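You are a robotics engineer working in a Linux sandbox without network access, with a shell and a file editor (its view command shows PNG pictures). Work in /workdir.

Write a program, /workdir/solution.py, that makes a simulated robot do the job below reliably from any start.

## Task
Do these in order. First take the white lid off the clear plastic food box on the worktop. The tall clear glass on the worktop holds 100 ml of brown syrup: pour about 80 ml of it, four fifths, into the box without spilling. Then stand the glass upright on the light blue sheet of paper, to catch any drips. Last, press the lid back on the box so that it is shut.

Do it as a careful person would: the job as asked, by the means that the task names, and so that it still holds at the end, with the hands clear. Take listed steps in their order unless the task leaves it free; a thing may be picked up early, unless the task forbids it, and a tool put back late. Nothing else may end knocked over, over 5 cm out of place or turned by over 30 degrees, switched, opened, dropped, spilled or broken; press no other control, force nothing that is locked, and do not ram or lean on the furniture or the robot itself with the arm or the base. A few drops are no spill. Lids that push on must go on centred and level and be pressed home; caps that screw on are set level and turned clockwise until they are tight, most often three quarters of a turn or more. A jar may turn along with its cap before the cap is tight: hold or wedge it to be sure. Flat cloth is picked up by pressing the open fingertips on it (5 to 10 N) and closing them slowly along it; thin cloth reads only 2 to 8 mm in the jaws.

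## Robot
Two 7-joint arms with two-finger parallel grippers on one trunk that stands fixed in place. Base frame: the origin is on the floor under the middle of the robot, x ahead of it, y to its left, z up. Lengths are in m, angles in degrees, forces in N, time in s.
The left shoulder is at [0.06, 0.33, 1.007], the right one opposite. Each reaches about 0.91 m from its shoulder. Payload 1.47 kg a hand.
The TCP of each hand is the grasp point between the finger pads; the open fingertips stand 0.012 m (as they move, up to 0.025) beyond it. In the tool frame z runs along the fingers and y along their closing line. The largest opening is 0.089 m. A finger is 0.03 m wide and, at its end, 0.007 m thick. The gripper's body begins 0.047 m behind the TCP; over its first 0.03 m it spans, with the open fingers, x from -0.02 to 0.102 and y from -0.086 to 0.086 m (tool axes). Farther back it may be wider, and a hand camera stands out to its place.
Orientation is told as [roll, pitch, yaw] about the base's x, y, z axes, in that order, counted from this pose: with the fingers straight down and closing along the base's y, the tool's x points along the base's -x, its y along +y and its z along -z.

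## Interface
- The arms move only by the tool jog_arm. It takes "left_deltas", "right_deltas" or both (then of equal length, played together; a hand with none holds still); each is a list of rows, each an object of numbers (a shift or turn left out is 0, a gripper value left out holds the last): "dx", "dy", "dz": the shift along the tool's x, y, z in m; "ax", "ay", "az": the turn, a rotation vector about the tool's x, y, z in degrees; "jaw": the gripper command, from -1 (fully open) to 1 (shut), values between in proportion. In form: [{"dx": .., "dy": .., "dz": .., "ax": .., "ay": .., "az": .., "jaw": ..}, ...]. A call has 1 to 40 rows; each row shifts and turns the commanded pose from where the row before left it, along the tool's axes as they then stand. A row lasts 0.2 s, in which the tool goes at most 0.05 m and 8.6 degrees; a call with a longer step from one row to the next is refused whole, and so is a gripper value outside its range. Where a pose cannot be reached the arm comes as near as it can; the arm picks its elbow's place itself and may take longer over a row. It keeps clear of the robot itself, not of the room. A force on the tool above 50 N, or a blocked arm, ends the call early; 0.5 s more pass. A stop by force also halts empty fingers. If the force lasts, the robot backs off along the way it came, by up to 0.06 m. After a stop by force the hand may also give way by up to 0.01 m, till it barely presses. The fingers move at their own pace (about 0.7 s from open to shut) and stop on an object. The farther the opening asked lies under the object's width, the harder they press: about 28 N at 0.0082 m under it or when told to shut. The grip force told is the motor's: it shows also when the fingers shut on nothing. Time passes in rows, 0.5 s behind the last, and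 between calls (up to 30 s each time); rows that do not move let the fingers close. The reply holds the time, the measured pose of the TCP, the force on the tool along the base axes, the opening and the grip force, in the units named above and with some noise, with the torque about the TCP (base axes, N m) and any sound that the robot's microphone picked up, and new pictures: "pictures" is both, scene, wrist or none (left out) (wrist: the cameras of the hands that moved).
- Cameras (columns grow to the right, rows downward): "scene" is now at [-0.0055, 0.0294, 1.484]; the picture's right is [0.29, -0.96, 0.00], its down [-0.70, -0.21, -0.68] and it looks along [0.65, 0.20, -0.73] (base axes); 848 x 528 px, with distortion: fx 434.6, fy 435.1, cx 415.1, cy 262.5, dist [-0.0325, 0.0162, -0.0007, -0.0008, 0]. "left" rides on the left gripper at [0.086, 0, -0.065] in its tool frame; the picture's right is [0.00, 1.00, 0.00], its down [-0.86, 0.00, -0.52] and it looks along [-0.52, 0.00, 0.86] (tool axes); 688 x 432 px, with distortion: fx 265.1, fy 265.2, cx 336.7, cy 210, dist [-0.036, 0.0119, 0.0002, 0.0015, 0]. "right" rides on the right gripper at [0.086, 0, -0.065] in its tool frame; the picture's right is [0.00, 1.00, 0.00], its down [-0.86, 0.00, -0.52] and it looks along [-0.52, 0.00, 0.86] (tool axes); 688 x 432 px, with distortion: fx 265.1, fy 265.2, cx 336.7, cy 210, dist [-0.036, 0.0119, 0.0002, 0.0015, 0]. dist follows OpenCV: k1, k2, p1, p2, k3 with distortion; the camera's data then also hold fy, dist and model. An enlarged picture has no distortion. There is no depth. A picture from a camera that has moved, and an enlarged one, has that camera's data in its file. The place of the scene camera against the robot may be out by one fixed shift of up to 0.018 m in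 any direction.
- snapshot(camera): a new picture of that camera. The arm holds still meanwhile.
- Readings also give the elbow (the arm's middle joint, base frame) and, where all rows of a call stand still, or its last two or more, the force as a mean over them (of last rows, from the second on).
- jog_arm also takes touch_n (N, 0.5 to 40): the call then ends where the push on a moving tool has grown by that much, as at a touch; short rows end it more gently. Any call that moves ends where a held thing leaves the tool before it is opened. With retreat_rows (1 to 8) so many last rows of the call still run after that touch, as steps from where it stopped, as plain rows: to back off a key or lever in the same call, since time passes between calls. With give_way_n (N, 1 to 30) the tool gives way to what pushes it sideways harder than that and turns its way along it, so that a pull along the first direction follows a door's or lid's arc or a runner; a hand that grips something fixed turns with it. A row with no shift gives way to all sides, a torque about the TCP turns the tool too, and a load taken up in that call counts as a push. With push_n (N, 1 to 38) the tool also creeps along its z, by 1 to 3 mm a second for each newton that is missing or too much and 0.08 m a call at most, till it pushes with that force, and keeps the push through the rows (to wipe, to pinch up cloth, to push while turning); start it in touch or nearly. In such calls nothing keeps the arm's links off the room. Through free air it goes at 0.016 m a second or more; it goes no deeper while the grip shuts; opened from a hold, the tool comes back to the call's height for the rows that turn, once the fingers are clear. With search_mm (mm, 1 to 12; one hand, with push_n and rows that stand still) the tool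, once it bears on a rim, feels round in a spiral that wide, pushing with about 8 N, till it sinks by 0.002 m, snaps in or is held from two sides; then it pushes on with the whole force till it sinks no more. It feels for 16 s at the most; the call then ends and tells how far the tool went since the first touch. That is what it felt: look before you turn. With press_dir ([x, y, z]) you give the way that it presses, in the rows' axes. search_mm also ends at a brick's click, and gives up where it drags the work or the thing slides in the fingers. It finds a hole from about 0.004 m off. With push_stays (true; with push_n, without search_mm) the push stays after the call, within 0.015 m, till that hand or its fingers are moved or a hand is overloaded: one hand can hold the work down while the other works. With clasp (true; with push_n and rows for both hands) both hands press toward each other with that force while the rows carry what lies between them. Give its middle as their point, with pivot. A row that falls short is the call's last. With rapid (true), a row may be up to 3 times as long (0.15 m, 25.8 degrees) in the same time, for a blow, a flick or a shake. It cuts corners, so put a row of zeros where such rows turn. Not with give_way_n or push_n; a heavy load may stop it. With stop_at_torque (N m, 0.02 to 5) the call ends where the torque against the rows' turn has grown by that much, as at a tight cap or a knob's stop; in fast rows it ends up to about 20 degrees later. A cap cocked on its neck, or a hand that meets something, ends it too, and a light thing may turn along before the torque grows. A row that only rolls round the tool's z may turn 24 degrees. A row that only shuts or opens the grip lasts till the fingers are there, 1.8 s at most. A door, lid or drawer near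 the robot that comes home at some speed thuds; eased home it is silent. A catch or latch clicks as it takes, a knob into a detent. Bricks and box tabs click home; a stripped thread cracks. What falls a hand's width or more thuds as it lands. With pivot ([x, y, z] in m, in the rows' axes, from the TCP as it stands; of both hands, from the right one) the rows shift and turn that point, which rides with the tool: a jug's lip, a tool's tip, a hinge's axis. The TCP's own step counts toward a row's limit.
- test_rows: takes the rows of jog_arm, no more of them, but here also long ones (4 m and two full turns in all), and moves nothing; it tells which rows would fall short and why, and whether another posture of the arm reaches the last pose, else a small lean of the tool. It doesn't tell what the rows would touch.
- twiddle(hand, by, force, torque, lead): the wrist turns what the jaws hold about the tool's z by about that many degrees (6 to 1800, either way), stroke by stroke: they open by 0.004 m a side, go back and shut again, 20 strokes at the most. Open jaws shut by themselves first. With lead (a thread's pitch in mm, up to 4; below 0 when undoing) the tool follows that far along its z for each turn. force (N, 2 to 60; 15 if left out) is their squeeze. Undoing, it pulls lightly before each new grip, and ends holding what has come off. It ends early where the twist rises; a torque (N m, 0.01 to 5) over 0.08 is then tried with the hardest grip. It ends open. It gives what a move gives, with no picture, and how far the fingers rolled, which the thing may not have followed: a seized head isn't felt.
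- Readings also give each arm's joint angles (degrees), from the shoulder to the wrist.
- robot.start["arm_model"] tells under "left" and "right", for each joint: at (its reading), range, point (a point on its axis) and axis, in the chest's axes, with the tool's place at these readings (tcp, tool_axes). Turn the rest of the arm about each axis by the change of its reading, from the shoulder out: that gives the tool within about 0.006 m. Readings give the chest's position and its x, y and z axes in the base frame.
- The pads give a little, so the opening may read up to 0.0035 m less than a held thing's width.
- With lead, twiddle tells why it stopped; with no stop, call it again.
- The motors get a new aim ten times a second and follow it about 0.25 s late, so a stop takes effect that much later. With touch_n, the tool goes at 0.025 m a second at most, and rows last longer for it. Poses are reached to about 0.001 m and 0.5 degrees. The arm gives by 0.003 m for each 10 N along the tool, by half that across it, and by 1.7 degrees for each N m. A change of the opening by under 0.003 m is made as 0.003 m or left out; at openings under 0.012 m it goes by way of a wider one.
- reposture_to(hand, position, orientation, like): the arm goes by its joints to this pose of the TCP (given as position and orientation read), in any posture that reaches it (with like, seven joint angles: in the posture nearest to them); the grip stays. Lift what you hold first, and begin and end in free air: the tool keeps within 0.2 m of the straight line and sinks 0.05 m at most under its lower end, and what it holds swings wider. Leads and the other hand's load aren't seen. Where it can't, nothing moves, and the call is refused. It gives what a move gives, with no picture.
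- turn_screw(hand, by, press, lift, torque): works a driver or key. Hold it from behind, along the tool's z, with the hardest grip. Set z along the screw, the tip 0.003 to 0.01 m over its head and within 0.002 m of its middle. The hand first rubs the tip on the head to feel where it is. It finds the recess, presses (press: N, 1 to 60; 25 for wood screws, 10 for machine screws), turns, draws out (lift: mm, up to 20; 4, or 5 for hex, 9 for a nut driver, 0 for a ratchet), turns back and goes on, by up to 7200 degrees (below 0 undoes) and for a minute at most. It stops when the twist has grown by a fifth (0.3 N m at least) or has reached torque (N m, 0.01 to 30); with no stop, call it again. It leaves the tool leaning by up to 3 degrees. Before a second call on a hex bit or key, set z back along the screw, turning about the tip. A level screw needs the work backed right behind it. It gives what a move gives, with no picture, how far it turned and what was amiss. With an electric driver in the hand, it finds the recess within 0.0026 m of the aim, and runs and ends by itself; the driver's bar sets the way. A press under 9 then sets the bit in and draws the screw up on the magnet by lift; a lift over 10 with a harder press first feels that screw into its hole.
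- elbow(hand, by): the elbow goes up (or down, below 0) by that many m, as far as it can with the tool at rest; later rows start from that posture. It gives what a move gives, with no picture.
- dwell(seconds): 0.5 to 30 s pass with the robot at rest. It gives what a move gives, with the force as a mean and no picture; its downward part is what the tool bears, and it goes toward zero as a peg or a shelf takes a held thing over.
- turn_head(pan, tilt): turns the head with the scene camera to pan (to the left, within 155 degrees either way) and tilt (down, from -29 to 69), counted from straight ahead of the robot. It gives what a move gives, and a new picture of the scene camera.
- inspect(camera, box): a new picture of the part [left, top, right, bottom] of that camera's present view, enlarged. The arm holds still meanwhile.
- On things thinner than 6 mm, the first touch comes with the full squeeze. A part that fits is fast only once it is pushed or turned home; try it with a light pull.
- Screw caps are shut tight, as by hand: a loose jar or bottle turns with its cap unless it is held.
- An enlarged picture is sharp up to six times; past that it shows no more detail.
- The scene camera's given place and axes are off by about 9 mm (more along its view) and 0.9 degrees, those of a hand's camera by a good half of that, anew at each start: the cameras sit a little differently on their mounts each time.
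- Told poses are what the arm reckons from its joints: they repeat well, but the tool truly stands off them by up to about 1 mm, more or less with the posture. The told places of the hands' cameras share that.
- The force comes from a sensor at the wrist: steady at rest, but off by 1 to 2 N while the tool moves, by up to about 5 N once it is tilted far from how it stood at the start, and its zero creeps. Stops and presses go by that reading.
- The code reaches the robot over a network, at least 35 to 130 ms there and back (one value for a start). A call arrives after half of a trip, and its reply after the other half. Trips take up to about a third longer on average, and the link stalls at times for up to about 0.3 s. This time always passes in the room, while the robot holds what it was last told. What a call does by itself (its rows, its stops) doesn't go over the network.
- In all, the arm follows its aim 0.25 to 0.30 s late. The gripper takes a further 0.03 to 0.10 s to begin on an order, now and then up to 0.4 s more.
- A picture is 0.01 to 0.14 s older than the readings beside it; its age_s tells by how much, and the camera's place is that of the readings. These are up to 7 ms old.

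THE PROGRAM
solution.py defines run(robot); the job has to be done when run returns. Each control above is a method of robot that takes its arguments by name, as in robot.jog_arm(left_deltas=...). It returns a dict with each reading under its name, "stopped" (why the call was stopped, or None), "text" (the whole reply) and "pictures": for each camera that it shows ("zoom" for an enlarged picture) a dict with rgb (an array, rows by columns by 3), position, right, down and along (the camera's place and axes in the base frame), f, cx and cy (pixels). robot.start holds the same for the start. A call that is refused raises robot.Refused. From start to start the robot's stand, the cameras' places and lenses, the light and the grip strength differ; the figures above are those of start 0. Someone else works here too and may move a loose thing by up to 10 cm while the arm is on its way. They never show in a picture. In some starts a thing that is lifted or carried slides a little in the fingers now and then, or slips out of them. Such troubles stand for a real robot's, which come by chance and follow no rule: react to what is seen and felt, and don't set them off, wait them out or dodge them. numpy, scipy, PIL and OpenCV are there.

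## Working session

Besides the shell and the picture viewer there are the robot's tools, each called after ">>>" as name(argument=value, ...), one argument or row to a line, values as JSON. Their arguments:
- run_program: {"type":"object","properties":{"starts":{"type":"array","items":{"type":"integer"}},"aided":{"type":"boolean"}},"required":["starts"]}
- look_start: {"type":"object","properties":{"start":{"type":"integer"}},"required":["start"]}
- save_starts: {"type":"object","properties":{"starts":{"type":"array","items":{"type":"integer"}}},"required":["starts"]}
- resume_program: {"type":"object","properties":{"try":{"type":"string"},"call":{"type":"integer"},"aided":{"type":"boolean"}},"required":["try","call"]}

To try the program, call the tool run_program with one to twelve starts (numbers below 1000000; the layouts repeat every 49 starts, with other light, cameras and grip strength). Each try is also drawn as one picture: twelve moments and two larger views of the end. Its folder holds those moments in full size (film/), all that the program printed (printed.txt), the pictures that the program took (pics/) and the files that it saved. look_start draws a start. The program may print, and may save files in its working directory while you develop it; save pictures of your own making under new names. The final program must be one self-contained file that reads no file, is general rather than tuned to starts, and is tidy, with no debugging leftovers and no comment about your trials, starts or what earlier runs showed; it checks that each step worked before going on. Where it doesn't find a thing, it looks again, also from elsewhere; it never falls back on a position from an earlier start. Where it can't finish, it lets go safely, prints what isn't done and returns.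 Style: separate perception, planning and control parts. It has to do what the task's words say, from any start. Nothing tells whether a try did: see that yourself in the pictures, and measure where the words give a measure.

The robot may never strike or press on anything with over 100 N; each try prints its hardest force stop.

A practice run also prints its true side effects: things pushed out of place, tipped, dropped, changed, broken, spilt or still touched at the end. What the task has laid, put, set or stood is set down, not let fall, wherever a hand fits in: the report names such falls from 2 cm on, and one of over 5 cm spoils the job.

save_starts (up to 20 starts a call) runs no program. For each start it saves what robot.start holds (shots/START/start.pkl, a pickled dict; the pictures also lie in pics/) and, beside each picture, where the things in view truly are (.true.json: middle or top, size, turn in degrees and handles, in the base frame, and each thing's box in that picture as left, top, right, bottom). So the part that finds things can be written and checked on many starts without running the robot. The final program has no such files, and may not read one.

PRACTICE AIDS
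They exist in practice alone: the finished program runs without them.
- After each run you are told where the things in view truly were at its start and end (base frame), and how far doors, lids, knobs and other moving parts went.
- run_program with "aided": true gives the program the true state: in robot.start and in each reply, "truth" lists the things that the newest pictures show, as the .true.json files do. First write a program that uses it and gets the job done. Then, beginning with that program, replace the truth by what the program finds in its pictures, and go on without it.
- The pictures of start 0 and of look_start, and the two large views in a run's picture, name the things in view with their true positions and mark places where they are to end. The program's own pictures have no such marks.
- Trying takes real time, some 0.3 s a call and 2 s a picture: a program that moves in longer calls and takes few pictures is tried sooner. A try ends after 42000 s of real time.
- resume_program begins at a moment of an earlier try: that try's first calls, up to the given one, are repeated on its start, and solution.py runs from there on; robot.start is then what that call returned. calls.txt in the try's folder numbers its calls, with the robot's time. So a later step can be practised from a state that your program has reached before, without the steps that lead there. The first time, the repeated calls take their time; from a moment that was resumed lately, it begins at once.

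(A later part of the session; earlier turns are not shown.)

```bash
cd /workdir && cat src/d_outline.py src/e_glass.py
```

```text
# ======================================================================================
# Perception: fitting outlines
# ======================================================================================

def silhouette(view, shape, pose, spacing):
    """The points of a shape that form its outline in a view, with their picture normals."""
    hulls = [ConvexHull(view.project(pose(part))) for part in shape.parts]
    points, normals = [], []
    for part, hull in zip(shape.parts, hulls):
        loop = np.append(hull.vertices, hull.vertices[0])
        run = np.append(0, np.cumsum(np.linalg.norm(np.diff(hull.points[loop], axis=0), axis=1)))
        stations = np.arange(0, run[-1], max(spacing, run[-1] / 400))
        spots = np.column_stack([np.interp(stations, run, part[loop, i]) for i in range(3)])
        along = np.diff(hull.points[loop], axis=0)[np.searchsorted(run, stations, "right") - 1]
        pixels = view.project(pose(spots))
        free = view.contains(pixels, 6)
        for other in hulls:
            if other is not hull:
                free &= (pixels @ other.equations[:, :2].T + other.equations[:, 2]).max(1) > 0.5
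        points.append(spots[free])
        normals.append(unit_rows(along[free]) @ [[0, -1], [1, 0]])
    return np.concatenate(points), np.concatenate(normals)


def edge_colours(view):
    """Colour channels in which steps of hue count more than steps of brightness."""
    red, green, blue = np.log(view.rgb.astype(np.float32) + 20).transpose(2, 0, 1)
    return np.dstack([(red + green + blue) / 3, 1.3 * ((red + green) / 2 - blue), red - green])


def nearest_edges(colours, pixels, normals, reach, spacing):
    """How far along each normal the best edge within reach lies, and how strong it is."""
    steps = np.arange(-reach - 4, reach + 4.01, 0.5)
    lines = pixels[:, None] + steps[:, None] * normals[:, None]
    tangents = normals[:, None] @ [[0, 1], [-1, 0]]
    profile = np.mean([sample(colours, lines + share * spacing * tangents)
                       for share in (-0.4, -0.2, 0, 0.2, 0.4)], axis=0)
    profile = ndimage.gaussian_filter1d(profile, 1.3, axis=0)
    change = (ndimage.gaussian_filter1d(profile, 1.6, axis=1, order=1)
              - 0.7 * ndimage.gaussian_filter1d(profile, 5, axis=1, order=1))
    strength = np.linalg.norm(change, axis=2)
    peaks = (strength == ndimage.maximum_filter1d(strength, 3, axis=1)) & (np.abs(steps) <= reach)
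    score = peaks * np.sqrt(strength) * np.exp(-0.5 * (steps / reach) ** 2)
    best = np.clip(score.argmax(1), 1, len(steps) - 2)
    rows = np.arange(len(pixels))
    fine = np.clip(peak_offset(*(strength[rows, best + k] for k in (-1, 0, 1))), -1, 1)
    return steps[best] + 0.5 * fine, strength[rows, best] * peaks[rows, best]


STANDING = np.array([0.01, 0.01, 1e-6, 1e-6, 1e-6, 0.1])
FREE = np.array([0.01, 0.01, 0.01, 0.1, 0.1, 0.1])
FAINTEST_EDGE = 0.002


def fit_shape(views, shape, guess, spread, reach=0.006):
    """Move a model until its silhouette lies on the views' edges.

    spread tells how far it may go in each of its six freedoms. Returns the pose and the share
    of the silhouette that has an edge under it.
    """
    colours = [edge_colours(view) for view in views]
    step, support = np.zeros(6), 0.0
    for span in np.geomspace(reach, 0.0012, 8):
        pose = guess.nudged(step)
        slopes, misses, sizes, clear = [], [], [], []
        for view, colour in zip(views, colours):
            size = view.pixel_size(pose.place)
            spacing = max(4, 0.004 / size)
            points, normals = silhouette(view, shape, pose, spacing)
            if len(points) < 10:
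                continue
            pixels = view.project(pose(points))
            miss, strength = nearest_edges(colour, pixels, normals, max(2.5, span / size), spacing)
            slopes.append(np.stack([((view.project(guess.nudged(step + 1e-5 * e)(points)) - pixels)
                                     * normals).sum(1) / 1e-5 for e in np.eye(6)], 1) * size)
            misses.append(miss * size)
            sizes.append(np.full(len(miss), max(size, 0.0005)))
            clear.append(strength > FAINTEST_EDGE)
        if not slopes:
            return guess, 0.0
        slope, miss, size, clear = map(np.concatenate, (slopes, misses, sizes, clear))
        change = np.zeros(6)
        for scale in (span, span / 2, span / 3, span / 3):
            trust = clear / size ** 2 / (1 + ((miss - slope @ change) / np.maximum(scale, size)) ** 2) ** 2
            change = np.linalg.solve(slope.T @ (trust[:, None] * slope) + np.diag(spread ** -2.0),
                                     slope.T @ (trust * miss) - step / spread ** 2)
        step += change
        support = float(np.mean(clear & (np.abs(miss - slope @ change) < np.maximum(size, 0.0007))))
    return guess.nudged(step), support


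def search_shape(views, shape, centre, half_sizes):
    """Likely poses of a colourless thing standing on the yellowish worktop, best first."""
    step = 0.003
    grid = level_grid(centre + Z * shape.top[0, 2], np.add(half_sizes, 0.1), step)
    maps = []
    for view in views:
        pixels = view.project(grid)
        tint = cv2.GaussianBlur(edge_colours(view)[..., 1], (0, 0),
                                0.4 * step / view.pixel_size(centre))
        tint, seen = sample(tint, pixels), view.contains(pixels)
        if seen.any():
            tint = np.minimum(tint, np.percentile(tint[seen], 70))
            maps.append([np.clip(cv2.Sobel(tint, -1, *order), -0.3, 0.3) * seen
                         for order in ((0, 1), (1, 0))])
    if not maps:
        return []
    slopes = np.mean(maps, axis=0).astype(np.float32)
    yaws = np.arange(-90, 90, 4.0)
    scores = []
    for yaw in yaws:
        corners = (shape.top @ turn(Z, yaw).T)[:, :2] / step + 35
        stamp = np.zeros((71, 71), np.uint8)
        cv2.fillConvexPoly(stamp, np.int32(corners[:, ::-1] * 16), 255, cv2.LINE_AA, 4)
        stamp = cv2.GaussianBlur(stamp.astype(np.float32) / 255, (0, 0), 0.8)
        scores.append(-sum(cv2.filter2D(slope, -1, cv2.Sobel(stamp, -1, *order))
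                           for slope, order in zip(slopes, ((0, 1), (1, 0)))))
    scores = np.array(scores)
    best = scores.max(0) * np.all(np.abs(grid - centre)[..., :2] <= half_sizes, axis=-1)
    cells = np.argwhere((best == ndimage.maximum_filter(best, 13)) & (best > 0))
    cells = sorted(map(tuple, cells), key=lambda cell: -best[cell])[:5]
    return [Pose.upright([*grid[cell][:2], centre[2]], yaws[scores[:, cell[0], cell[1]].argmax()])
            for cell in cells]


def find_shape(views, shape, centre, half_sizes):
    """The pose of a shape standing within half_sizes of centre, and its outline's support."""
    fits = [fit_shape(views, shape, guess, STANDING)
            for guess in search_shape(views, shape, np.asarray(centre), half_sizes)]
    return max(fits, key=lambda fit: fit[1], default=(None, 0.0))


def find_pinched_lid(views, expected):
    """The pose of the lid in the fingers, where it may have swung about the pinch."""
    pinch = expected(PINCH)
    best = (expected, 0.0)
    for swing in (0, 3, -3, 6, 9, -6, 12, 16, 20, 24, 28, 32):
        guess = expected.turned(expected.axes[:, 0], swing, pinch)
        best = max(best, fit_shape(views, LID, guess, FREE), key=lambda fit: fit[1])
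        if best[1] > 0.85:
            break
    return fit_shape(views, LID, best[0], FREE, reach=0.003)


# ======================================================================================
# Perception: syrup, glass and paper
# ======================================================================================

def brownness(view):
    """How much more red than blue each pixel is, against the light's own colour."""
    red, _, blue = np.log(view.rgb.astype(np.float32) + 12).transpose(2, 0, 1)
    tint = cv2.GaussianBlur(red - blue, (0, 0), 0.7)
    return tint - np.percentile(tint[blue > np.median(blue)], 20)


def syrupness(view):
    """About one on syrup, which is brown and lets no blue through, and zero elsewhere."""
    blue = view.rgb[..., 2].astype(np.float32)
    dark = np.clip((1 - blue / np.percentile(blue, 60)) / 0.75, 0, 1)
    return dark * np.clip(brownness(view) / 0.25, 0, 1)


def blobs(mask, least):
    """The pixels (column, row) of each large enough patch in a mask."""
    count, labels, stats, _ = cv2.connectedComponentsWithStats(mask.astype(np.uint8))
    return [np.argwhere(labels == k)[:, ::-1] for k in range(1, count)
            if stats[k, cv2.CC_STAT_AREA] >= least]


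def find_syrup(view, height):
    """Where the glass stands, from its dark syrup in a view from above, or None."""
    green = view.rgb[..., 1].astype(np.float32)
    rows, columns = np.mgrid[:green.shape[0]:8, :green.shape[1]:8]
    on_top = within_reach(view.on_plane(np.dstack([columns, rows]), height))
    if not on_top.any():
        return None
    dark = green < 0.42 * np.percentile(green[::8, ::8][on_top], 70)
    mask = (dark & (brownness(view) > 0.1)).astype(np.uint8)
    mask = cv2.morphologyEx(mask, cv2.MORPH_CLOSE, np.ones((3, 3)))
    mask = cv2.morphologyEx(mask, cv2.MORPH_OPEN, np.ones((3, 3)))
    column = np.concatenate([rounded_ring(*[SYRUP_RADIUS] * 3, z) for z in (-0.02, 0.02)])
    best, best_overlap = None, 0.55
    for pixels in blobs(mask, 60):
        middle = view.on_plane(pixels.mean(0), height + GLASS_FLOOR + 0.02)
        if not within_reach(middle):
            continue
        seen = cv2.convexHull(pixels.astype(np.float32))
        expected = cv2.convexHull(view.project(middle + column).astype(np.float32))
        common = cv2.intersectConvexConvex(seen, expected)[0]
        filled = min(1.0, len(pixels) / max(cv2.contourArea(seen), 1))
        overlap = filled * common / (cv2.contourArea(seen) + cv2.contourArea(expected) - common)
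        if overlap > best_overlap:
            best, best_overlap = np.array([*middle[:2], height]), overlap
    return best


def within_reach(points):
    return (np.abs(points[..., 0] - 0.62) < 0.38) & (np.abs(points[..., 1]) < 0.5)


def longest_run(flags):
    """The indices of the longest unbroken stretch of true flags."""
    labels, _ = ndimage.label(flags)
    return np.flatnonzero(labels == 1 + np.bincount(labels, minlength=2)[1:].argmax())


def strongest_step(profile, stations, rising, near):
    """Where a profile rises (or falls) most steeply within 2 mm of near."""
    slope = ndimage.gaussian_filter1d(profile, 1.5, order=1) * (1 if rising else -1)
    k = np.argmax(np.where(np.abs(stations - near) <= 0.002, slope, -np.inf))
    k = int(np.clip(k, 1, len(stations) - 2))
    return stations[k] + np.clip(peak_offset(*slope[k - 1:k + 2]), -1, 1) * np.diff(stations)[0]


def syrup_band(view, syrup, glass, facing):
    """The heights in the glass between which syrup lies against its near wall, or None."""
    heights = np.arange(-0.015, 0.09, 0.0002)
    wall = np.array([SYRUP_RADIUS * turn(Z, a) @ facing for a in np.linspace(-50, 50, 21)])
    pixels = view.project(glass(wall[:, None] + heights[:, None] * Z))
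    shown = view.contains(pixels, 1)
    usable = shown.sum(0) >= 4
    profile = np.ma.median(np.ma.array(sample(syrup, pixels), mask=~shown), axis=0)
    heights, profile = heights[usable], profile.filled(0)[usable]
    run = longest_run(profile > 0.7)
    clear = np.flatnonzero(profile[:run[0]] < 0.5) if len(run) >= 5 else []
    if len(clear) < 3:
        return None
    return (strongest_step(profile, heights, True, heights[clear[-1]]),
            strongest_step(profile, heights, False, heights[run[-1]]))


def syrup_sides(view, syrup, glass, side, band):
    """How far to either side of the glass's expected axis the syrup reaches, or None."""
    offsets = np.arange(-0.06, 0.06, 0.0002)
    levels = band[0] + (band[1] - band[0]) * np.linspace(0.3, 0.7, 9)
    profile = np.median(sample(syrup, view.project(glass(
        offsets[:, None] * side + levels[:, None, None] * Z))), axis=0)
    solid = ndimage.binary_opening(profile > 0.55, iterations=3)
    run = offsets[longest_run(ndimage.binary_closing(solid, iterations=25))]
    if len(run) == 0 or not 0.045 < np.ptp(run) < 0.085:
        return None
    return (strongest_step(profile, offsets, True, run[0]),
            strongest_step(profile, offsets, False, run[-1]))


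def sight_glass(view, glass):
    """Measure an upright glass from close by, at its side, around where it is expected.

    Returns its pose and the depth of its syrup, or None.
    """
    syrup = syrupness(view)
    for _ in range(3):
        eye = glass.inverse()(view.pose.place) * [1, 1, 0]
        facing = unit(eye)
        side = np.cross(Z, facing)
        band = syrup_band(view, syrup, glass, facing)
        sides = band and syrup_sides(view, syrup, glass, side, band)
        if not sides:
            return None
        angles = np.arctan2(sides, np.linalg.norm(eye))
        reach = SYRUP_RADIUS / np.sin(np.ptp(angles) / 2)
        axis = eye + reach * (np.sin(angles.mean()) * side - np.cos(angles.mean()) * facing)
        glass = Pose(glass(axis + (band[0] - GLASS_FLOOR) * Z), glass.axes)
    return glass, band[1] - band[0]


def find_paper(view, height):
    """The middle of the light blue sheet and the share of it that shows, or None."""
    red, green, blue = np.log(view.rgb.astype(np.float32) + 12).transpose(2, 0, 1)
    mask = (blue - red > 0.2) & (green - red > 0.18) & (green > np.percentile(green, 25))
    best = None
    for pixels in blobs(cv2.morphologyEx(mask.astype(np.uint8), cv2.MORPH_OPEN, np.ones((3, 3))), 60):
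        points = view.on_plane(pixels, height)
        if not within_reach(points.mean(0)):
            continue
        middle, sides, _ = cv2.minAreaRect(points[:, :2].astype(np.float32))
        share = sides[0] * sides[1] / PAPER_AREA
        if 0.4 < share < 1.4 and (best is None or abs(share - 1) < abs(best[1] - 1)):
            best = np.array([*middle, height]), share
    return best
```

```bash
cd /workdir && cat src/f_plan.py src/g_arm.py
```

```text
# ======================================================================================
# Planning: the poses that do the job
# ======================================================================================

WIDEST_OPENING = 0.0888

# Joint angles that tell the arms which posture to take, for each kind of work.
POSTURES = {
    ("left", "survey"): [15, -5, 0, 110, 30, 90, -140],
    ("right", "survey"): [45, -5, -15, 110, 30, 70, -137],
    ("left", "box"): [-18, 11, 1, 132, 73, 96, -145],
    ("right", "box"): [39, 12, -15, 129, 97, 62, -137],
    ("right", "glass"): [8, -5, -13, 133, 92, 60, 55],
    ("right", "press"): [56, 24, -14, 75, 5, 80, -47],
}


def fingertip_reach(opening):
    """How far the fingertips stand beyond the TCP; the fingers swing on 55 mm links."""
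    inward = (WIDEST_OPENING - opening) / 2
    return float(np.sqrt(0.055 ** 2 - (0.0355 - inward) ** 2) - 0.030)


def hand_axes(azimuth, pitch, camera_below=False):
    """Tool axes with the fingers pointing along azimuth, pitched down, and closing level."""
    axes = turn(Z, azimuth) @ turn(Y, pitch) @ np.array([[0, 0, 1], [0, -1, 0], [1, 0, 0]])
    return axes @ turn(Z, 180) if camera_below else axes


def survey_pose(hand, box):
    side = 1 if hand == "left" else -1
    return Pose(box.place + [-0.02, side * 0.25, 0.27], hand_axes(-side * 25, 55))


# The lid is wider than the jaws open, so the left hand takes it by the edges of a tab, with
# the upper corners of its fingertips. The right hand holds the box's other end and tips it
# down, which peels the lid off. Poses here are in the frame of box and lid.
TAB_OPENING = 0.064
TAB_HOLD = Pose(np.array([0, 0.079, 0.0475])
                - hand_axes(-90, 27) @ [0.015, 0, fingertip_reach(TAB_WIDTH)], hand_axes(-90, 27))
TAB_STANDOFF = TAB_HOLD.shifted(0.03 * Y)
BOX_HOLD = Pose(np.array([0, -0.062, 0.028]), hand_axes(90, 24))
BOX_STANDOFF = BOX_HOLD.shifted(-0.068 * Y)
PEEL_PIVOT = np.array([0, -0.056, 0.042])
LID_LIFT = 0.038
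LID_PARKING = np.array([0, 0.215, 0])


def peeled(angle):
    return BOX_HOLD.turned(X, -angle, PEEL_PIVOT)


def nesting_path():
    """Lid poses in the box's frame that set it on the rim, which it fits with hardly any play.

    The tilted lid hooks one corner of its skirt over the rim, draws the box against its end
    and then its side, and so centres it before it comes down level.
    """
    skirt_corner = np.array([-0.0453, 0.0813, LID_SKIRT])
    rim_corner = np.array([-0.045, 0.081, BOX_RIM])
    stages = np.array([(-4, 10, 22, 9, 7), (-4, 10, -7.5, 9, 7), (-4, -2, -7.5, 9, 7),
                       (-4, -6, -7.5, -0.7, 7), (2, -6.5, -7.5, -0.7, 7), (6, -7, -7.5, -0.5, 0)])
    path = []
    for start, end, count in zip(stages, stages[1:], (5, 4, 8, 3, 6)):
        for *offset, pitch, roll in np.linspace(start, end, count + 1)[bool(path):]:
            axes = turn(X, -pitch) @ turn(Y, -roll)
            path.append(Pose(rim_corner + np.array(offset) / 1000 - axes @ skirt_corner, axes))
    return path


def press_pose(lid, gap):
    """Shut fingers pointing down, their tips this far over the lid's middle."""
    return Pose(lid(Z * LID_HOLLOW) + Z * (fingertip_reach(0) + gap), hand_axes(90, 90))


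# The right hand takes the glass from the side with its camera below, which then watches the
# syrup. The glass's frame has x pointing away from the hand; it pours toward its y.
GLASS_HOLD = Pose(np.array([-0.004, 0, 0.092]), hand_axes(0, 22, camera_below=True))
PICK_AZIMUTH, POUR_AZIMUTH, SET_AZIMUTH = 60, 70, 50
POURED_SHARE = 0.8


def pouring_pose(box, tilt):
    """The glass's pose at a tilt, with its lip over the middle of the box and clear of the rim."""
    axes = turn(Z, POUR_AZIMUTH) @ turn(X, -tilt)
    lip = box([0, -0.01, 0]) - 0.012 * heading(POUR_AZIMUTH + 90)
    foot = lip - axes @ [0, GLASS_RADIUS, GLASS_HEIGHT]
    foot[2] = box.place[2] + max(0.148 - (axes @ GLASS_HOLD.place)[2],
                                 BOX_RIM + 0.015 + GLASS_RADIUS * np.sin(np.radians(tilt)))
    return Pose(foot, axes)


def next_tilt(tilt, left_share):
    """The tilt that should bring the syrup in the glass down to what is to stay."""
    excess = left_share - (1 - POURED_SHARE)
    return tilt + float(np.clip(excess / 0.05, 0.6, 4.0))


# ======================================================================================
# Control: arms and cameras
# ======================================================================================

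FINGERS_DOWN = np.diag([-1.0, 1.0, -1.0])
MOST_ROWS = 40


class Rig:
    """The robot's controls, with its newest readings."""

    def __init__(self, robot):
        self.robot = robot
        self.readings = dict(robot.start)
        self.sounds = ""
        self.calibration = None
        self.left, self.right = Arm(self, "left"), Arm(self, "right")

    def call(self, control, **arguments):
        try:
            reply = getattr(self.robot, control)(**arguments)
        except self.robot.Refused as refusal:
            raise Trouble(f"{control} was refused: {refusal}") from refusal
        self.readings.update(reply)
        self.sounds += " ".join(line for line in reply["text"].splitlines()
                                if line.startswith("heard"))
        return reply

    def _view(self, camera, picture):
        view = View(camera, picture)
        return self.calibration.correct(view) if self.calibration else view

    def look(self, camera):
        return self._view(camera, self.call("snapshot", camera=camera)["pictures"][camera])

    def turn_head(self, pan, tilt):
        return self._view("scene", self.call("turn_head", pan=pan, tilt=tilt)["pictures"]["scene"])

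    def zoom(self, scene, point, width):
        """An enlarged part of the scene view, about that wide at the point."""
        size = np.array(scene.rgb.shape[1::-1])
        half = size / size[0] * min(width / scene.pixel_size(point), size[0]) / 2
        middle = np.clip(scene.project(point), half, size - half)
        box = [int(v) for v in np.round([*(middle - half), *(middle + half)])]
        return self._view("scene", self.call("inspect", camera="scene", box=box)["pictures"]["zoom"])

    def wait(self, seconds):
        self.call("dwell", seconds=seconds)

    def play(self, paths, **options):
        """Play paths of equal length, one pose a row. Returns why it stopped early, if it did."""
        for first in range(0, len(next(iter(paths.values()))), MOST_ROWS):
            rows = {f"{arm.name}_deltas": arm.rows(path[first:first + MOST_ROWS])
                    for arm, path in paths.items()}
            stopped = self.call("jog_arm", **rows, **options)["stopped"]
            if stopped:
                for arm in paths:
                    arm.aim = arm.pose
                return stopped
        return None

    def follow(self, paths):
        """Play paths that must be gone to their ends."""
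        stopped = self.play(paths)
        if stopped:
            raise Trouble(f"a move was cut short: {stopped}")
        for arm in paths:
            if arm.pose.distance(arm.aim) > 0.012 or arm.pose.angle(arm.aim) > 4:
                arm.aim = arm.pose
                raise Trouble(f"the {arm.name} arm cannot reach where it has to go")

    def move(self, goals, speed=0.18, spin=35):
        """Move arms straight to their goals through free air, at m/s and degrees/s."""
        count = max(arm.rows_needed(goal, speed, spin) for arm, goal in goals.items())
        self.follow({arm: arm.line(goal, count) for arm, goal in goals.items()})
        for arm in goals:
            arm.aim = arm.aim.toward(arm.pose, 0.35)


class Arm:
    """One arm. Its rows are relative, so it keeps track of the pose that it aims at."""

    def __init__(self, rig, name):
        self.rig, self.name = rig, name
        self.aim = self.pose

    @property
    def pose(self):
        readings = self.rig.readings
        turned = Rotation.from_euler("xyz", readings[f"{self.name}_orientation"], degrees=True)
        return Pose(np.array(readings[f"{self.name}_position"], float),
                    turned.as_matrix() @ FINGERS_DOWN)

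    @property
    def opening(self):
        return float(self.rig.readings[f"{self.name}_finger_gap"])

    @property
    def force(self):
        return np.array(self.rig.readings[f"{self.name}_force"], float)

    def grips(self, width):
        return abs(self.opening - width) < 0.0035

    def rows(self, path):
        rows = []
        for pose in path:
            step = self.aim.inverse() @ pose
            values = [*step.place, *Rotation.from_matrix(step.axes).as_rotvec(degrees=True)]
            rows.append(dict(zip(("dx", "dy", "dz", "ax", "ay", "az"), map(float, values))))
            self.aim = pose
        return rows

    def rows_needed(self, goal, speed, spin=35):
        seconds = max(self.aim.distance(goal) / speed, self.aim.angle(goal) / spin)
        return max(1, int(np.ceil(seconds / 0.2)))

    def line(self, goal, count):
        return [self.aim.toward(goal, (k + 1) / count) for k in range(count)]

    def follow(self, path):
        self.rig.follow({self: path})

    def move(self, goal, speed=0.18, spin=35):
        self.rig.move({self: goal}, speed, spin)

    def shift(self, shift, speed=0.18):
        self.move(self.aim.shifted(shift), speed)

    def settle(self, goal, speed=0.18):
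        """Move, and then take out what the readings show to be left over."""
        self.move(goal, speed)
        if self.pose.distance(goal) > 0.0008 or self.pose.angle(goal) > 0.4:
            self.aim = self.pose
            self.follow([goal])

    def touch(self, goal, force):
        """Creep toward the goal; true if something was met on the way."""
        path = self.line(goal, self.rows_needed(goal, 0.012))
        return self.rig.play({self: path}, touch_n=force) is not None

    def swing(self, goal, work):
        """Go to the goal by the joints, into the posture for that work."""
        angles = Rotation.from_matrix(goal.axes @ FINGERS_DOWN).as_euler("xyz", degrees=True)
        reply = self.rig.call("reposture_to", hand=self.name, position=goal.place.tolist(),
                              orientation=angles.tolist(), like=POSTURES[self.name, work])
        if reply["stopped"] or self.pose.distance(goal) > 0.01:
            self.aim = self.pose
            raise Trouble(f"the {self.name} arm did not get into its posture")
        self.aim = goal

    def set_opening(self, opening):
        jaw = float(np.clip(1 - 2 * opening / WIDEST_OPENING, -1, 1))
        self.rig.call("jog_arm", **{f"{self.name}_deltas": [{"jaw": jaw}]})

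    def push(self, force):
        """Press along the fingers with that force; the aim creeps on into the work."""
        self.rig.call("jog_arm", **{f"{self.name}_deltas": [{}] * 8}, push_n=force)

    def back_off(self, distance):
        """Draw back along the fingers from a press, whatever the aim has become."""
        self.rig.call("jog_arm", **{f"{self.name}_deltas": [{"dz": -distance / 5}] * 5})
        self.aim = self.pose
```

```bash
cd /workdir && cat e17.py; echo ------; cat lib.py
```

```text
def run(robot):
    b=Bot(robot); log=[]
    def say(h,p=None):
        l=b.last
        print(f"t={l['t']} {h}",l[h+'_position'],'' if p is None else np.round((np.array(l[h+'_position'])-p)*1000,1).tolist(),'F',l[h+'_force'],'gap',l[h+'_finger_gap'],'J',np.round(l[h+'_joint angles']).astype(int).tolist(),l['stopped'] or '',[x for x in l['text'].split('\n') if 'sound' in x or 'hear' in x] or '')
    b.say=say
    def repost(h,p,R,like=None):
        b.repost(h,p,R,like); b.p[h],b.R[h]=np.array(p,float),R
    T={}
    def look(tag,*cams,zoom=None):
        for cam in cams:
            r=robot.snapshot(camera=cam); T.update(truth(r))
            log.append(dict(tag=tag,cam=cam,pic=r['pictures'][cam],truth=truth(r),read={k:b.last[k] for k in b.last if k.startswith(('left_','right_'))},keys=list(r)))
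            if cam=='scene' and zoom is not None:
                u,v=project(r['pictures'][cam],zoom)[0]; w=170;h=w*528/848
                z=robot.inspect(camera='scene',box=[int(u-w/2),int(v-h/2),int(u+w/2),int(v+h/2)])
                log.append(dict(tag=tag,cam='zoom',pic=z['pictures']['zoom'],truth=dict(T)))
        print('TRUE',tag,*[f"| {n[:5]} {T[n]['centre']} {T[n].get('yaw')} {T[n].get('tilt')}" for n in('lid','food box','tall glass','craft paper') if n in T])
    def pos(n): return np.array(T[n]['centre'])
    try:
        T.update(truth(robot.start))
        for cam in('left','right','scene'):
            log.append(dict(tag='start',cam=cam,pic=robot.start['pictures'][cam],truth=dict(T),read={k:robot.start[k] for k in robot.start if k.startswith(('left_','right_'))}))
        r=robot.turn_head(pan=5,tilt=45); T.update(truth(r))
        log.append(dict(tag='head',cam='scene',pic=r['pictures']['scene'],truth=dict(T)))
        L=pos('lid')
        repost('right',L+[-.02,-.26,.2],HR(25,55),like=[45,-5,-15,110,30,70,-137]); look('mid','right')
        repost('left',L+[-.02,.24,.2],HR(-25,55),like=[15,-5,0,110,30,90,-140]); look('mid','left','scene',zoom=L)
        repost('right',L+[0,-.16,.1],HR(90,24),like=[39,12,-15,129,97,62,-137])
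        repost('left',L+[0,.2,.1],HR(-90,27),like=[-18,11,1,132,73,96,-145])
        grip(b,'left',.064)
        look('hover','left','right','scene',zoom=L)
        for k in range(3):
            L=pos('lid'); yaw=(T['lid']['yaw']+180)%180-90; Q=rot([0,0,1],yaw); a=Q[:,1]; L0=L*[1,1,0]
            RR=Q@HR(90,24); R1=Q@HR(-90,27)
            off=R1@np.array([.015,0,tipext(.051)]); tip=L0+a*.079+[0,0,.9615]
            both(b,tip-off+a*.03+[0,0,.1],L0-a*.13+[0,0,1.05],R1,RR)
            both(b,tip-off+a*.03,L0-a*.13+[0,0,.942])
            look('pre','left','right','scene',zoom=L)
            if np.linalg.norm(pos('lid')-L)<.003: break
            print('MOVED')
            both(b,b.p['left']+[0,0,.1],b.p['right']+[0,0,.1])
        b.move('right',L0-a*.062+[0,0,.942],v=.008)
        grip(b,'right',0)
        b.move('left',tip-off,v=.003)
        grip(b,'left',0)
        look('gripped','left','scene',zoom=L)
        piv=L0-a*.056+[0,0,.956]
        for k in range(2):
            arc(b,'right',piv,Q[:,0],-13,w=2); b.say('left')
        b.move('left',b.p['left']+[0,0,.002],v=.002)
        look('peeled','left')
        arc(b,'right',piv,Q[:,0],26,w=3)
        b.move('left',b.p['left']+[0,0,.036],v=.004)
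        look('lifted','left','scene',zoom=L)
        b.move('left',b.p['left']+a*.2,v=.03)
        b.move('left',b.p['left']-[0,0,.036],v=.01)
        grip(b,'right',.089)
        b.move('right',b.p['right']-a*.08,v=.02)
        b.move('right',b.p['right']-a*.04+[0,0,.1])
        look('open','left','right','scene',zoom=L)
        G=pos('tall glass'); G[2]=1.014
        R=HB(60,20)
        repost('right',G-hdir(60)*.12+[0,0,.04],R,like=[8,-5,-13,133,92,60,55])
        for k in range(3):
            look('ghover','right','scene',zoom=G)
            G=pos('tall glass'); G[2]=1.014
            b.move('right',G-hdir(60)*.08,R)
            look('gpre','right')
            if np.linalg.norm((pos('tall glass')-G)[:2])<.003: break
            print('MOVED')
            b.move('right',b.p['right']-hdir(60)*.06+[0,0,.04])
        b.move('right',G,R,v=.01)
        grip(b,'right',0)
        look('ggrip','right')
        b.move('right',G+[0,0,.02],v=.01)
        look('glift','right','scene')
        B=pos('food box')
        b.move('right',[B[0]+.06,B[1]-.03,1.095],HB(70,20),v=.02,w=4)
        robot.dwell(seconds=10)
        look('gpour','right','scene',zoom=B)
        P=pos('craft paper'); P[2]=1.014
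        b.move('right',P+[0,0,.04],HB(50,20),v=.02,w=4)
        look('gover','right','scene',zoom=P)
        P=pos('craft paper'); P[2]=1.014
        b.move('right',P+[0,0,.02],v=.02)
        b.move('right',P-[0,0,.012],v=.003,touch_n=3)
        grip(b,'right',.089)
        b.move('right',b.p['right']-hdir(50)*.1,v=.02)
        look('gdown','right','left','scene',zoom=B)
        b.move('right',b.p['right']+[-.05,-.08,.1])
        B=pos('food box'); yaw=(T['food box']['yaw']+180)%180-90; Q=rot([0,0,1],yaw)
        R1=HR(-90,27)
        Ct=R1.T@(np.array([.4645-.0453,.1+.0813,.965])-np.array([.4649,.2051,.9588]))
        def put(ox,oy,d,pitch,roll):
            R=Q@rot([1,0,0],-pitch)@rot([0,1,0],-roll)@R1
            C=np.array([B[0],B[1],.975])+Q@np.array([-.045+ox/1e3,.081+oy/1e3,-d/1e3])
            return C-R@Ct,R
        W=np.array([(-4,10,-20,9,7),(-4,10,7.5,9,7),(-4,-2,7.5,9,7),(-4,-6,7.5,-.7,7),(2,-6.5,7.5,-.7,7),(6,-7,7.5,-.5,0)])
        b.move('left',b.p['left']+[0,0,.04])
        b.move('left',*put(*W[0]),v=.03)
        look('lover','left','scene',zoom=B)
        for a_,c,n in zip(W[:-1],W[1:],(5,4,8,3,6)):
            follow(b,'left',[put(*(a_+(c-a_)*(i+1)/n)) for i in range(n)])
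        look('lon','left','scene',zoom=B)
        grip(b,'left',.064)
        b.move('left',b.p['left']+Q[:,1]*.05,v=.02)
        look('lfree','left','scene',zoom=B)
        b.move('left',b.p['left']+[0,.07,.08],v=.03)
        if T['lid']['tilt']>1: return
        L=pos('lid'); R=HR(90,90)
        grip(b,'right',0)
        repost('right',[L[0],L[1]-.05,1.1],R,like=[56,24,-14,75,5,80,-47])
        b.move('right',[L[0],L[1],.978+tipext(0)+.008],R)
        b.move('right',[L[0],L[1],.978+tipext(0)-.005],R,v=.002,touch_n=2)
        for f in (5,15,25,32,38):
            b.last=robot.jog_arm(right_deltas=[{}]*8,push_n=f); b.say('right')
        b.last=robot.jog_arm(right_deltas=[{'dz':-.02}]*4); b.say('right'); b.sync('right')
        b.move('right',b.p['right']+[0,-.2,.03],v=.04)
        look('end','scene',zoom=L)
    finally:
        pickle.dump(log,open('log.pkl','wb'))
------
import numpy as np, cv2, pickle, time
from scipy.spatial.transform import Rotation as Rot
R0=np.diag([-1.,1.,-1.])
def ori2R(o): return Rot.from_euler('xyz',o,degrees=True).as_matrix()@R0
def R2ori(R): return Rot.from_matrix(R@R0.T).as_euler('xyz',degrees=True)
def unit(v): v=np.asarray(v,float); return v/np.linalg.norm(v)
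def frame(z,x):
    z=unit(z); x=np.asarray(x,float); x=unit(x-z*(x@z)); return np.column_stack([x,np.cross(z,x),z])
def rot(axis,deg): return Rot.from_rotvec(unit(axis)*np.radians(deg)).as_matrix()
def project(c,P):
    P=np.atleast_2d(P)-c['position']
    z=P@c['along']; x=P@c['right']/z; y=P@c['down']/z
    k1,k2,p1,p2,k3=c.get('dist',[0]*5)
    r=x*x+y*y; g=1+k1*r+k2*r*r
    xd=x*g+2*p1*x*y+p2*(r+2*x*x); yd=y*g+p1*(r+2*y*y)+2*p2*x*y
    return np.column_stack([c['f']*xd+c['cx'],c.get('fy',c['f'])*yd+c['cy']])
class Bot:
    def __init__(s,robot):
        s.r=robot; s.last=robot.start; s.n=0
        s.p={};s.R={}
        for h in('left','right'): s.sync(h)
    def sync(s,h):
        s.p[h]=np.array(s.last[h+'_position']); s.R[h]=ori2R(s.last[h+'_orientation'])
    def rows(s,h,p,R,n):
        p0,R0_=s.p[h],s.R[h]; rv=Rot.from_matrix(R0_.T@R).as_rotvec()
        out=[]
        for i in range(n):
            Ri=R0_@Rot.from_rotvec(rv*i/n).as_matrix()
            d=Ri.T@(p-p0)/n; a=np.degrees(rv)/n
            out.append(dict(dx=d[0],dy=d[1],dz=d[2],ax=a[0],ay=a[1],az=a[2]))
        return [{k:float(v) for k,v in r.items()} for r in out]
    def steps(s,h,p,R,v,w):
        return max(1,int(np.ceil(max(np.linalg.norm(p-s.p[h])/v,np.degrees(Rot.from_matrix(s.R[h].T@R).magnitude())/w))))
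    def move(s,h,p=None,R=None,v=.04,w=8,jaw=None,**kw):
        p=s.p[h] if p is None else np.array(p,float); R=s.R[h] if R is None else R
        n=s.steps(h,p,R,v,w); rows=s.rows(h,p,R,n)
        if jaw is not None: rows[0]['jaw']=float(jaw)
        for i in range(0,n,40):
            s.last=s.r.jog_arm(**{h+'_deltas':rows[i:i+40]},**kw)
            if s.last['stopped']: break
        s.p[h],s.R[h]=p,R
        if s.last['stopped'] or 'push_n' in kw or 'give_way_n' in kw: s.sync(h)
        s.say(h,p)
        return s.last
    def say(s,h,p=None):
        l=s.last
        print(f"t={l['t']} {h} pos",l[h+'_position'],'' if p is None else ('err',np.round((np.array(l[h+'_position'])-p)*1000,1).tolist()),'ori',l[h+'_orientation'],'F',l[h+'_force'],'T',l[h+'_wrist_torque'],'gap',l[h+'_finger_gap'],l[h+'_grip_force'],'J',l[h+'_joint angles'],'stop',l['stopped'])
        ex=[x for x in l['text'].split('\n') if not x.startswith(('left_','right_','t:','chest','head pan'))]
        if ex: print('   ',ex)
    def repost(s,h,p,R,like=None):
        kw={} if like is None else dict(like=list(like))
        s.last=s.r.reposture_to(hand=h,position=[float(x) for x in p],orientation=[float(x) for x in R2ori(R)],**kw)
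        s.sync(h); s.say(h,p)
    def snap(s,cam,name=None):
        r=s.r.snapshot(camera=cam); c=r['pictures'][cam]
        if name: s.save(c,name)
        return c
    def zoom(s,cam,box,name=None):
        r=s.r.inspect(camera=cam,box=[int(x) for x in box]); c=r['pictures']['zoom']
        if name: s.save(c,name)
        return c
    def save(s,c,name):
        cv2.imwrite(name+'.png',c['rgb'][...,::-1]); pickle.dump(c,open(name+'.pkl','wb'))
def truth(r):
    return {t['name']:t for t in r['truth']} if isinstance(r['truth'],list) else r['truth']
def tipext(g): return .012+np.sqrt(.055**2-(.035465-(.0888-g)/2)**2)-.04204
def jawfor(g): return float(np.clip(1-2*g/.0888,-1,1))
def zoomat(b,cam,P,w,name):
    c=b.snap(cam)
    u,v=project(c,P)[0]
    H,W=c['rgb'].shape[:2]
    h=w*H/W
    u=np.clip(u,w/2,W-w/2); v=np.clip(v,h/2,H-h/2)
    return b.zoom(cam,[u-w/2,v-h/2,u+w/2,v+h/2],name)
def tr(b,tag=''):
    r=b.r.snapshot(camera='scene')
    for t in r.get('truth',[]):
        if t['name'] in('lid','food box','tall glass'): print('   TRUE',tag,t)
    return {t['name']:t for t in r.get('truth',[])}
def grip(b,h,g):
    b.last=b.r.jog_arm(**{h+'_deltas':[{'jaw':jawfor(g)}]}); b.say(h)
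def both(b,pl=None,pr=None,Rl=None,Rr=None,v=.03,w=6,**kw):
    T={'left':(pl,Rl),'right':(pr,Rr)}
    T={h:(b.p[h] if p is None else np.array(p,float),b.R[h] if R is None else R) for h,(p,R) in T.items()}
    n=max(b.steps(h,*T[h],v,w) for h in T)
    b.last=b.r.jog_arm(**{h+'_deltas':b.rows(h,*T[h],n) for h in T},**kw)
    for h in T:
        b.p[h],b.R[h]=T[h]
        if b.last['stopped'] or 'push_n' in kw: b.sync(h)
    b.say('left',T['left'][0]);b.say('right',T['right'][0])
def HR(psi,al):
    p,a=np.radians([psi,al]); z=np.array([np.cos(p)*np.cos(a),np.sin(p)*np.cos(a),-np.sin(a)])
    x=np.array([np.cos(p)*np.sin(a),np.sin(p)*np.sin(a),np.cos(a)])
    return frame(z,x)
def arc(b,h,piv,axis,deg,w=4,shift=(0,0,0),**kw):
    n=max(1,int(np.ceil(abs(deg)/w))); p0=b.p[h].copy(); Rr=b.R[h].copy(); rows=[]; piv=np.array(piv)
    for k in range(1,n+1):
        Q=rot(axis,deg*k/n); p=piv+Q@(p0-piv)+np.array(shift)*k/n
        rows+=b.rows(h,p,Q@Rr,1); b.p[h],b.R[h]=p,Q@Rr
    for i in range(0,n,40):
        b.last=b.r.jog_arm(**{h+'_deltas':rows[i:i+40]},**kw)
    if b.last['stopped']: b.sync(h)
    b.say(h,b.p[h])
def HB(psi,al,th=0):
    p=np.radians(psi)
    return rot([np.cos(p),np.sin(p),0],-th)@HR(psi,al)@rot([0,0,1],180)
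def hdir(psi): return np.array([np.cos(np.radians(psi)),np.sin(np.radians(psi)),0])
def follow(b,h,poses,**kw):
    rows=[]
    for p,R in poses:
        rows+=b.rows(h,np.array(p),R,1); b.p[h],b.R[h]=np.array(p),R
    for i in range(0,len(rows),40):
        b.last=b.r.jog_arm(**{h+'_deltas':rows[i:i+40]},**kw)
    if b.last['stopped']: b.sync(h)
    b.say(h,b.p[h])
```

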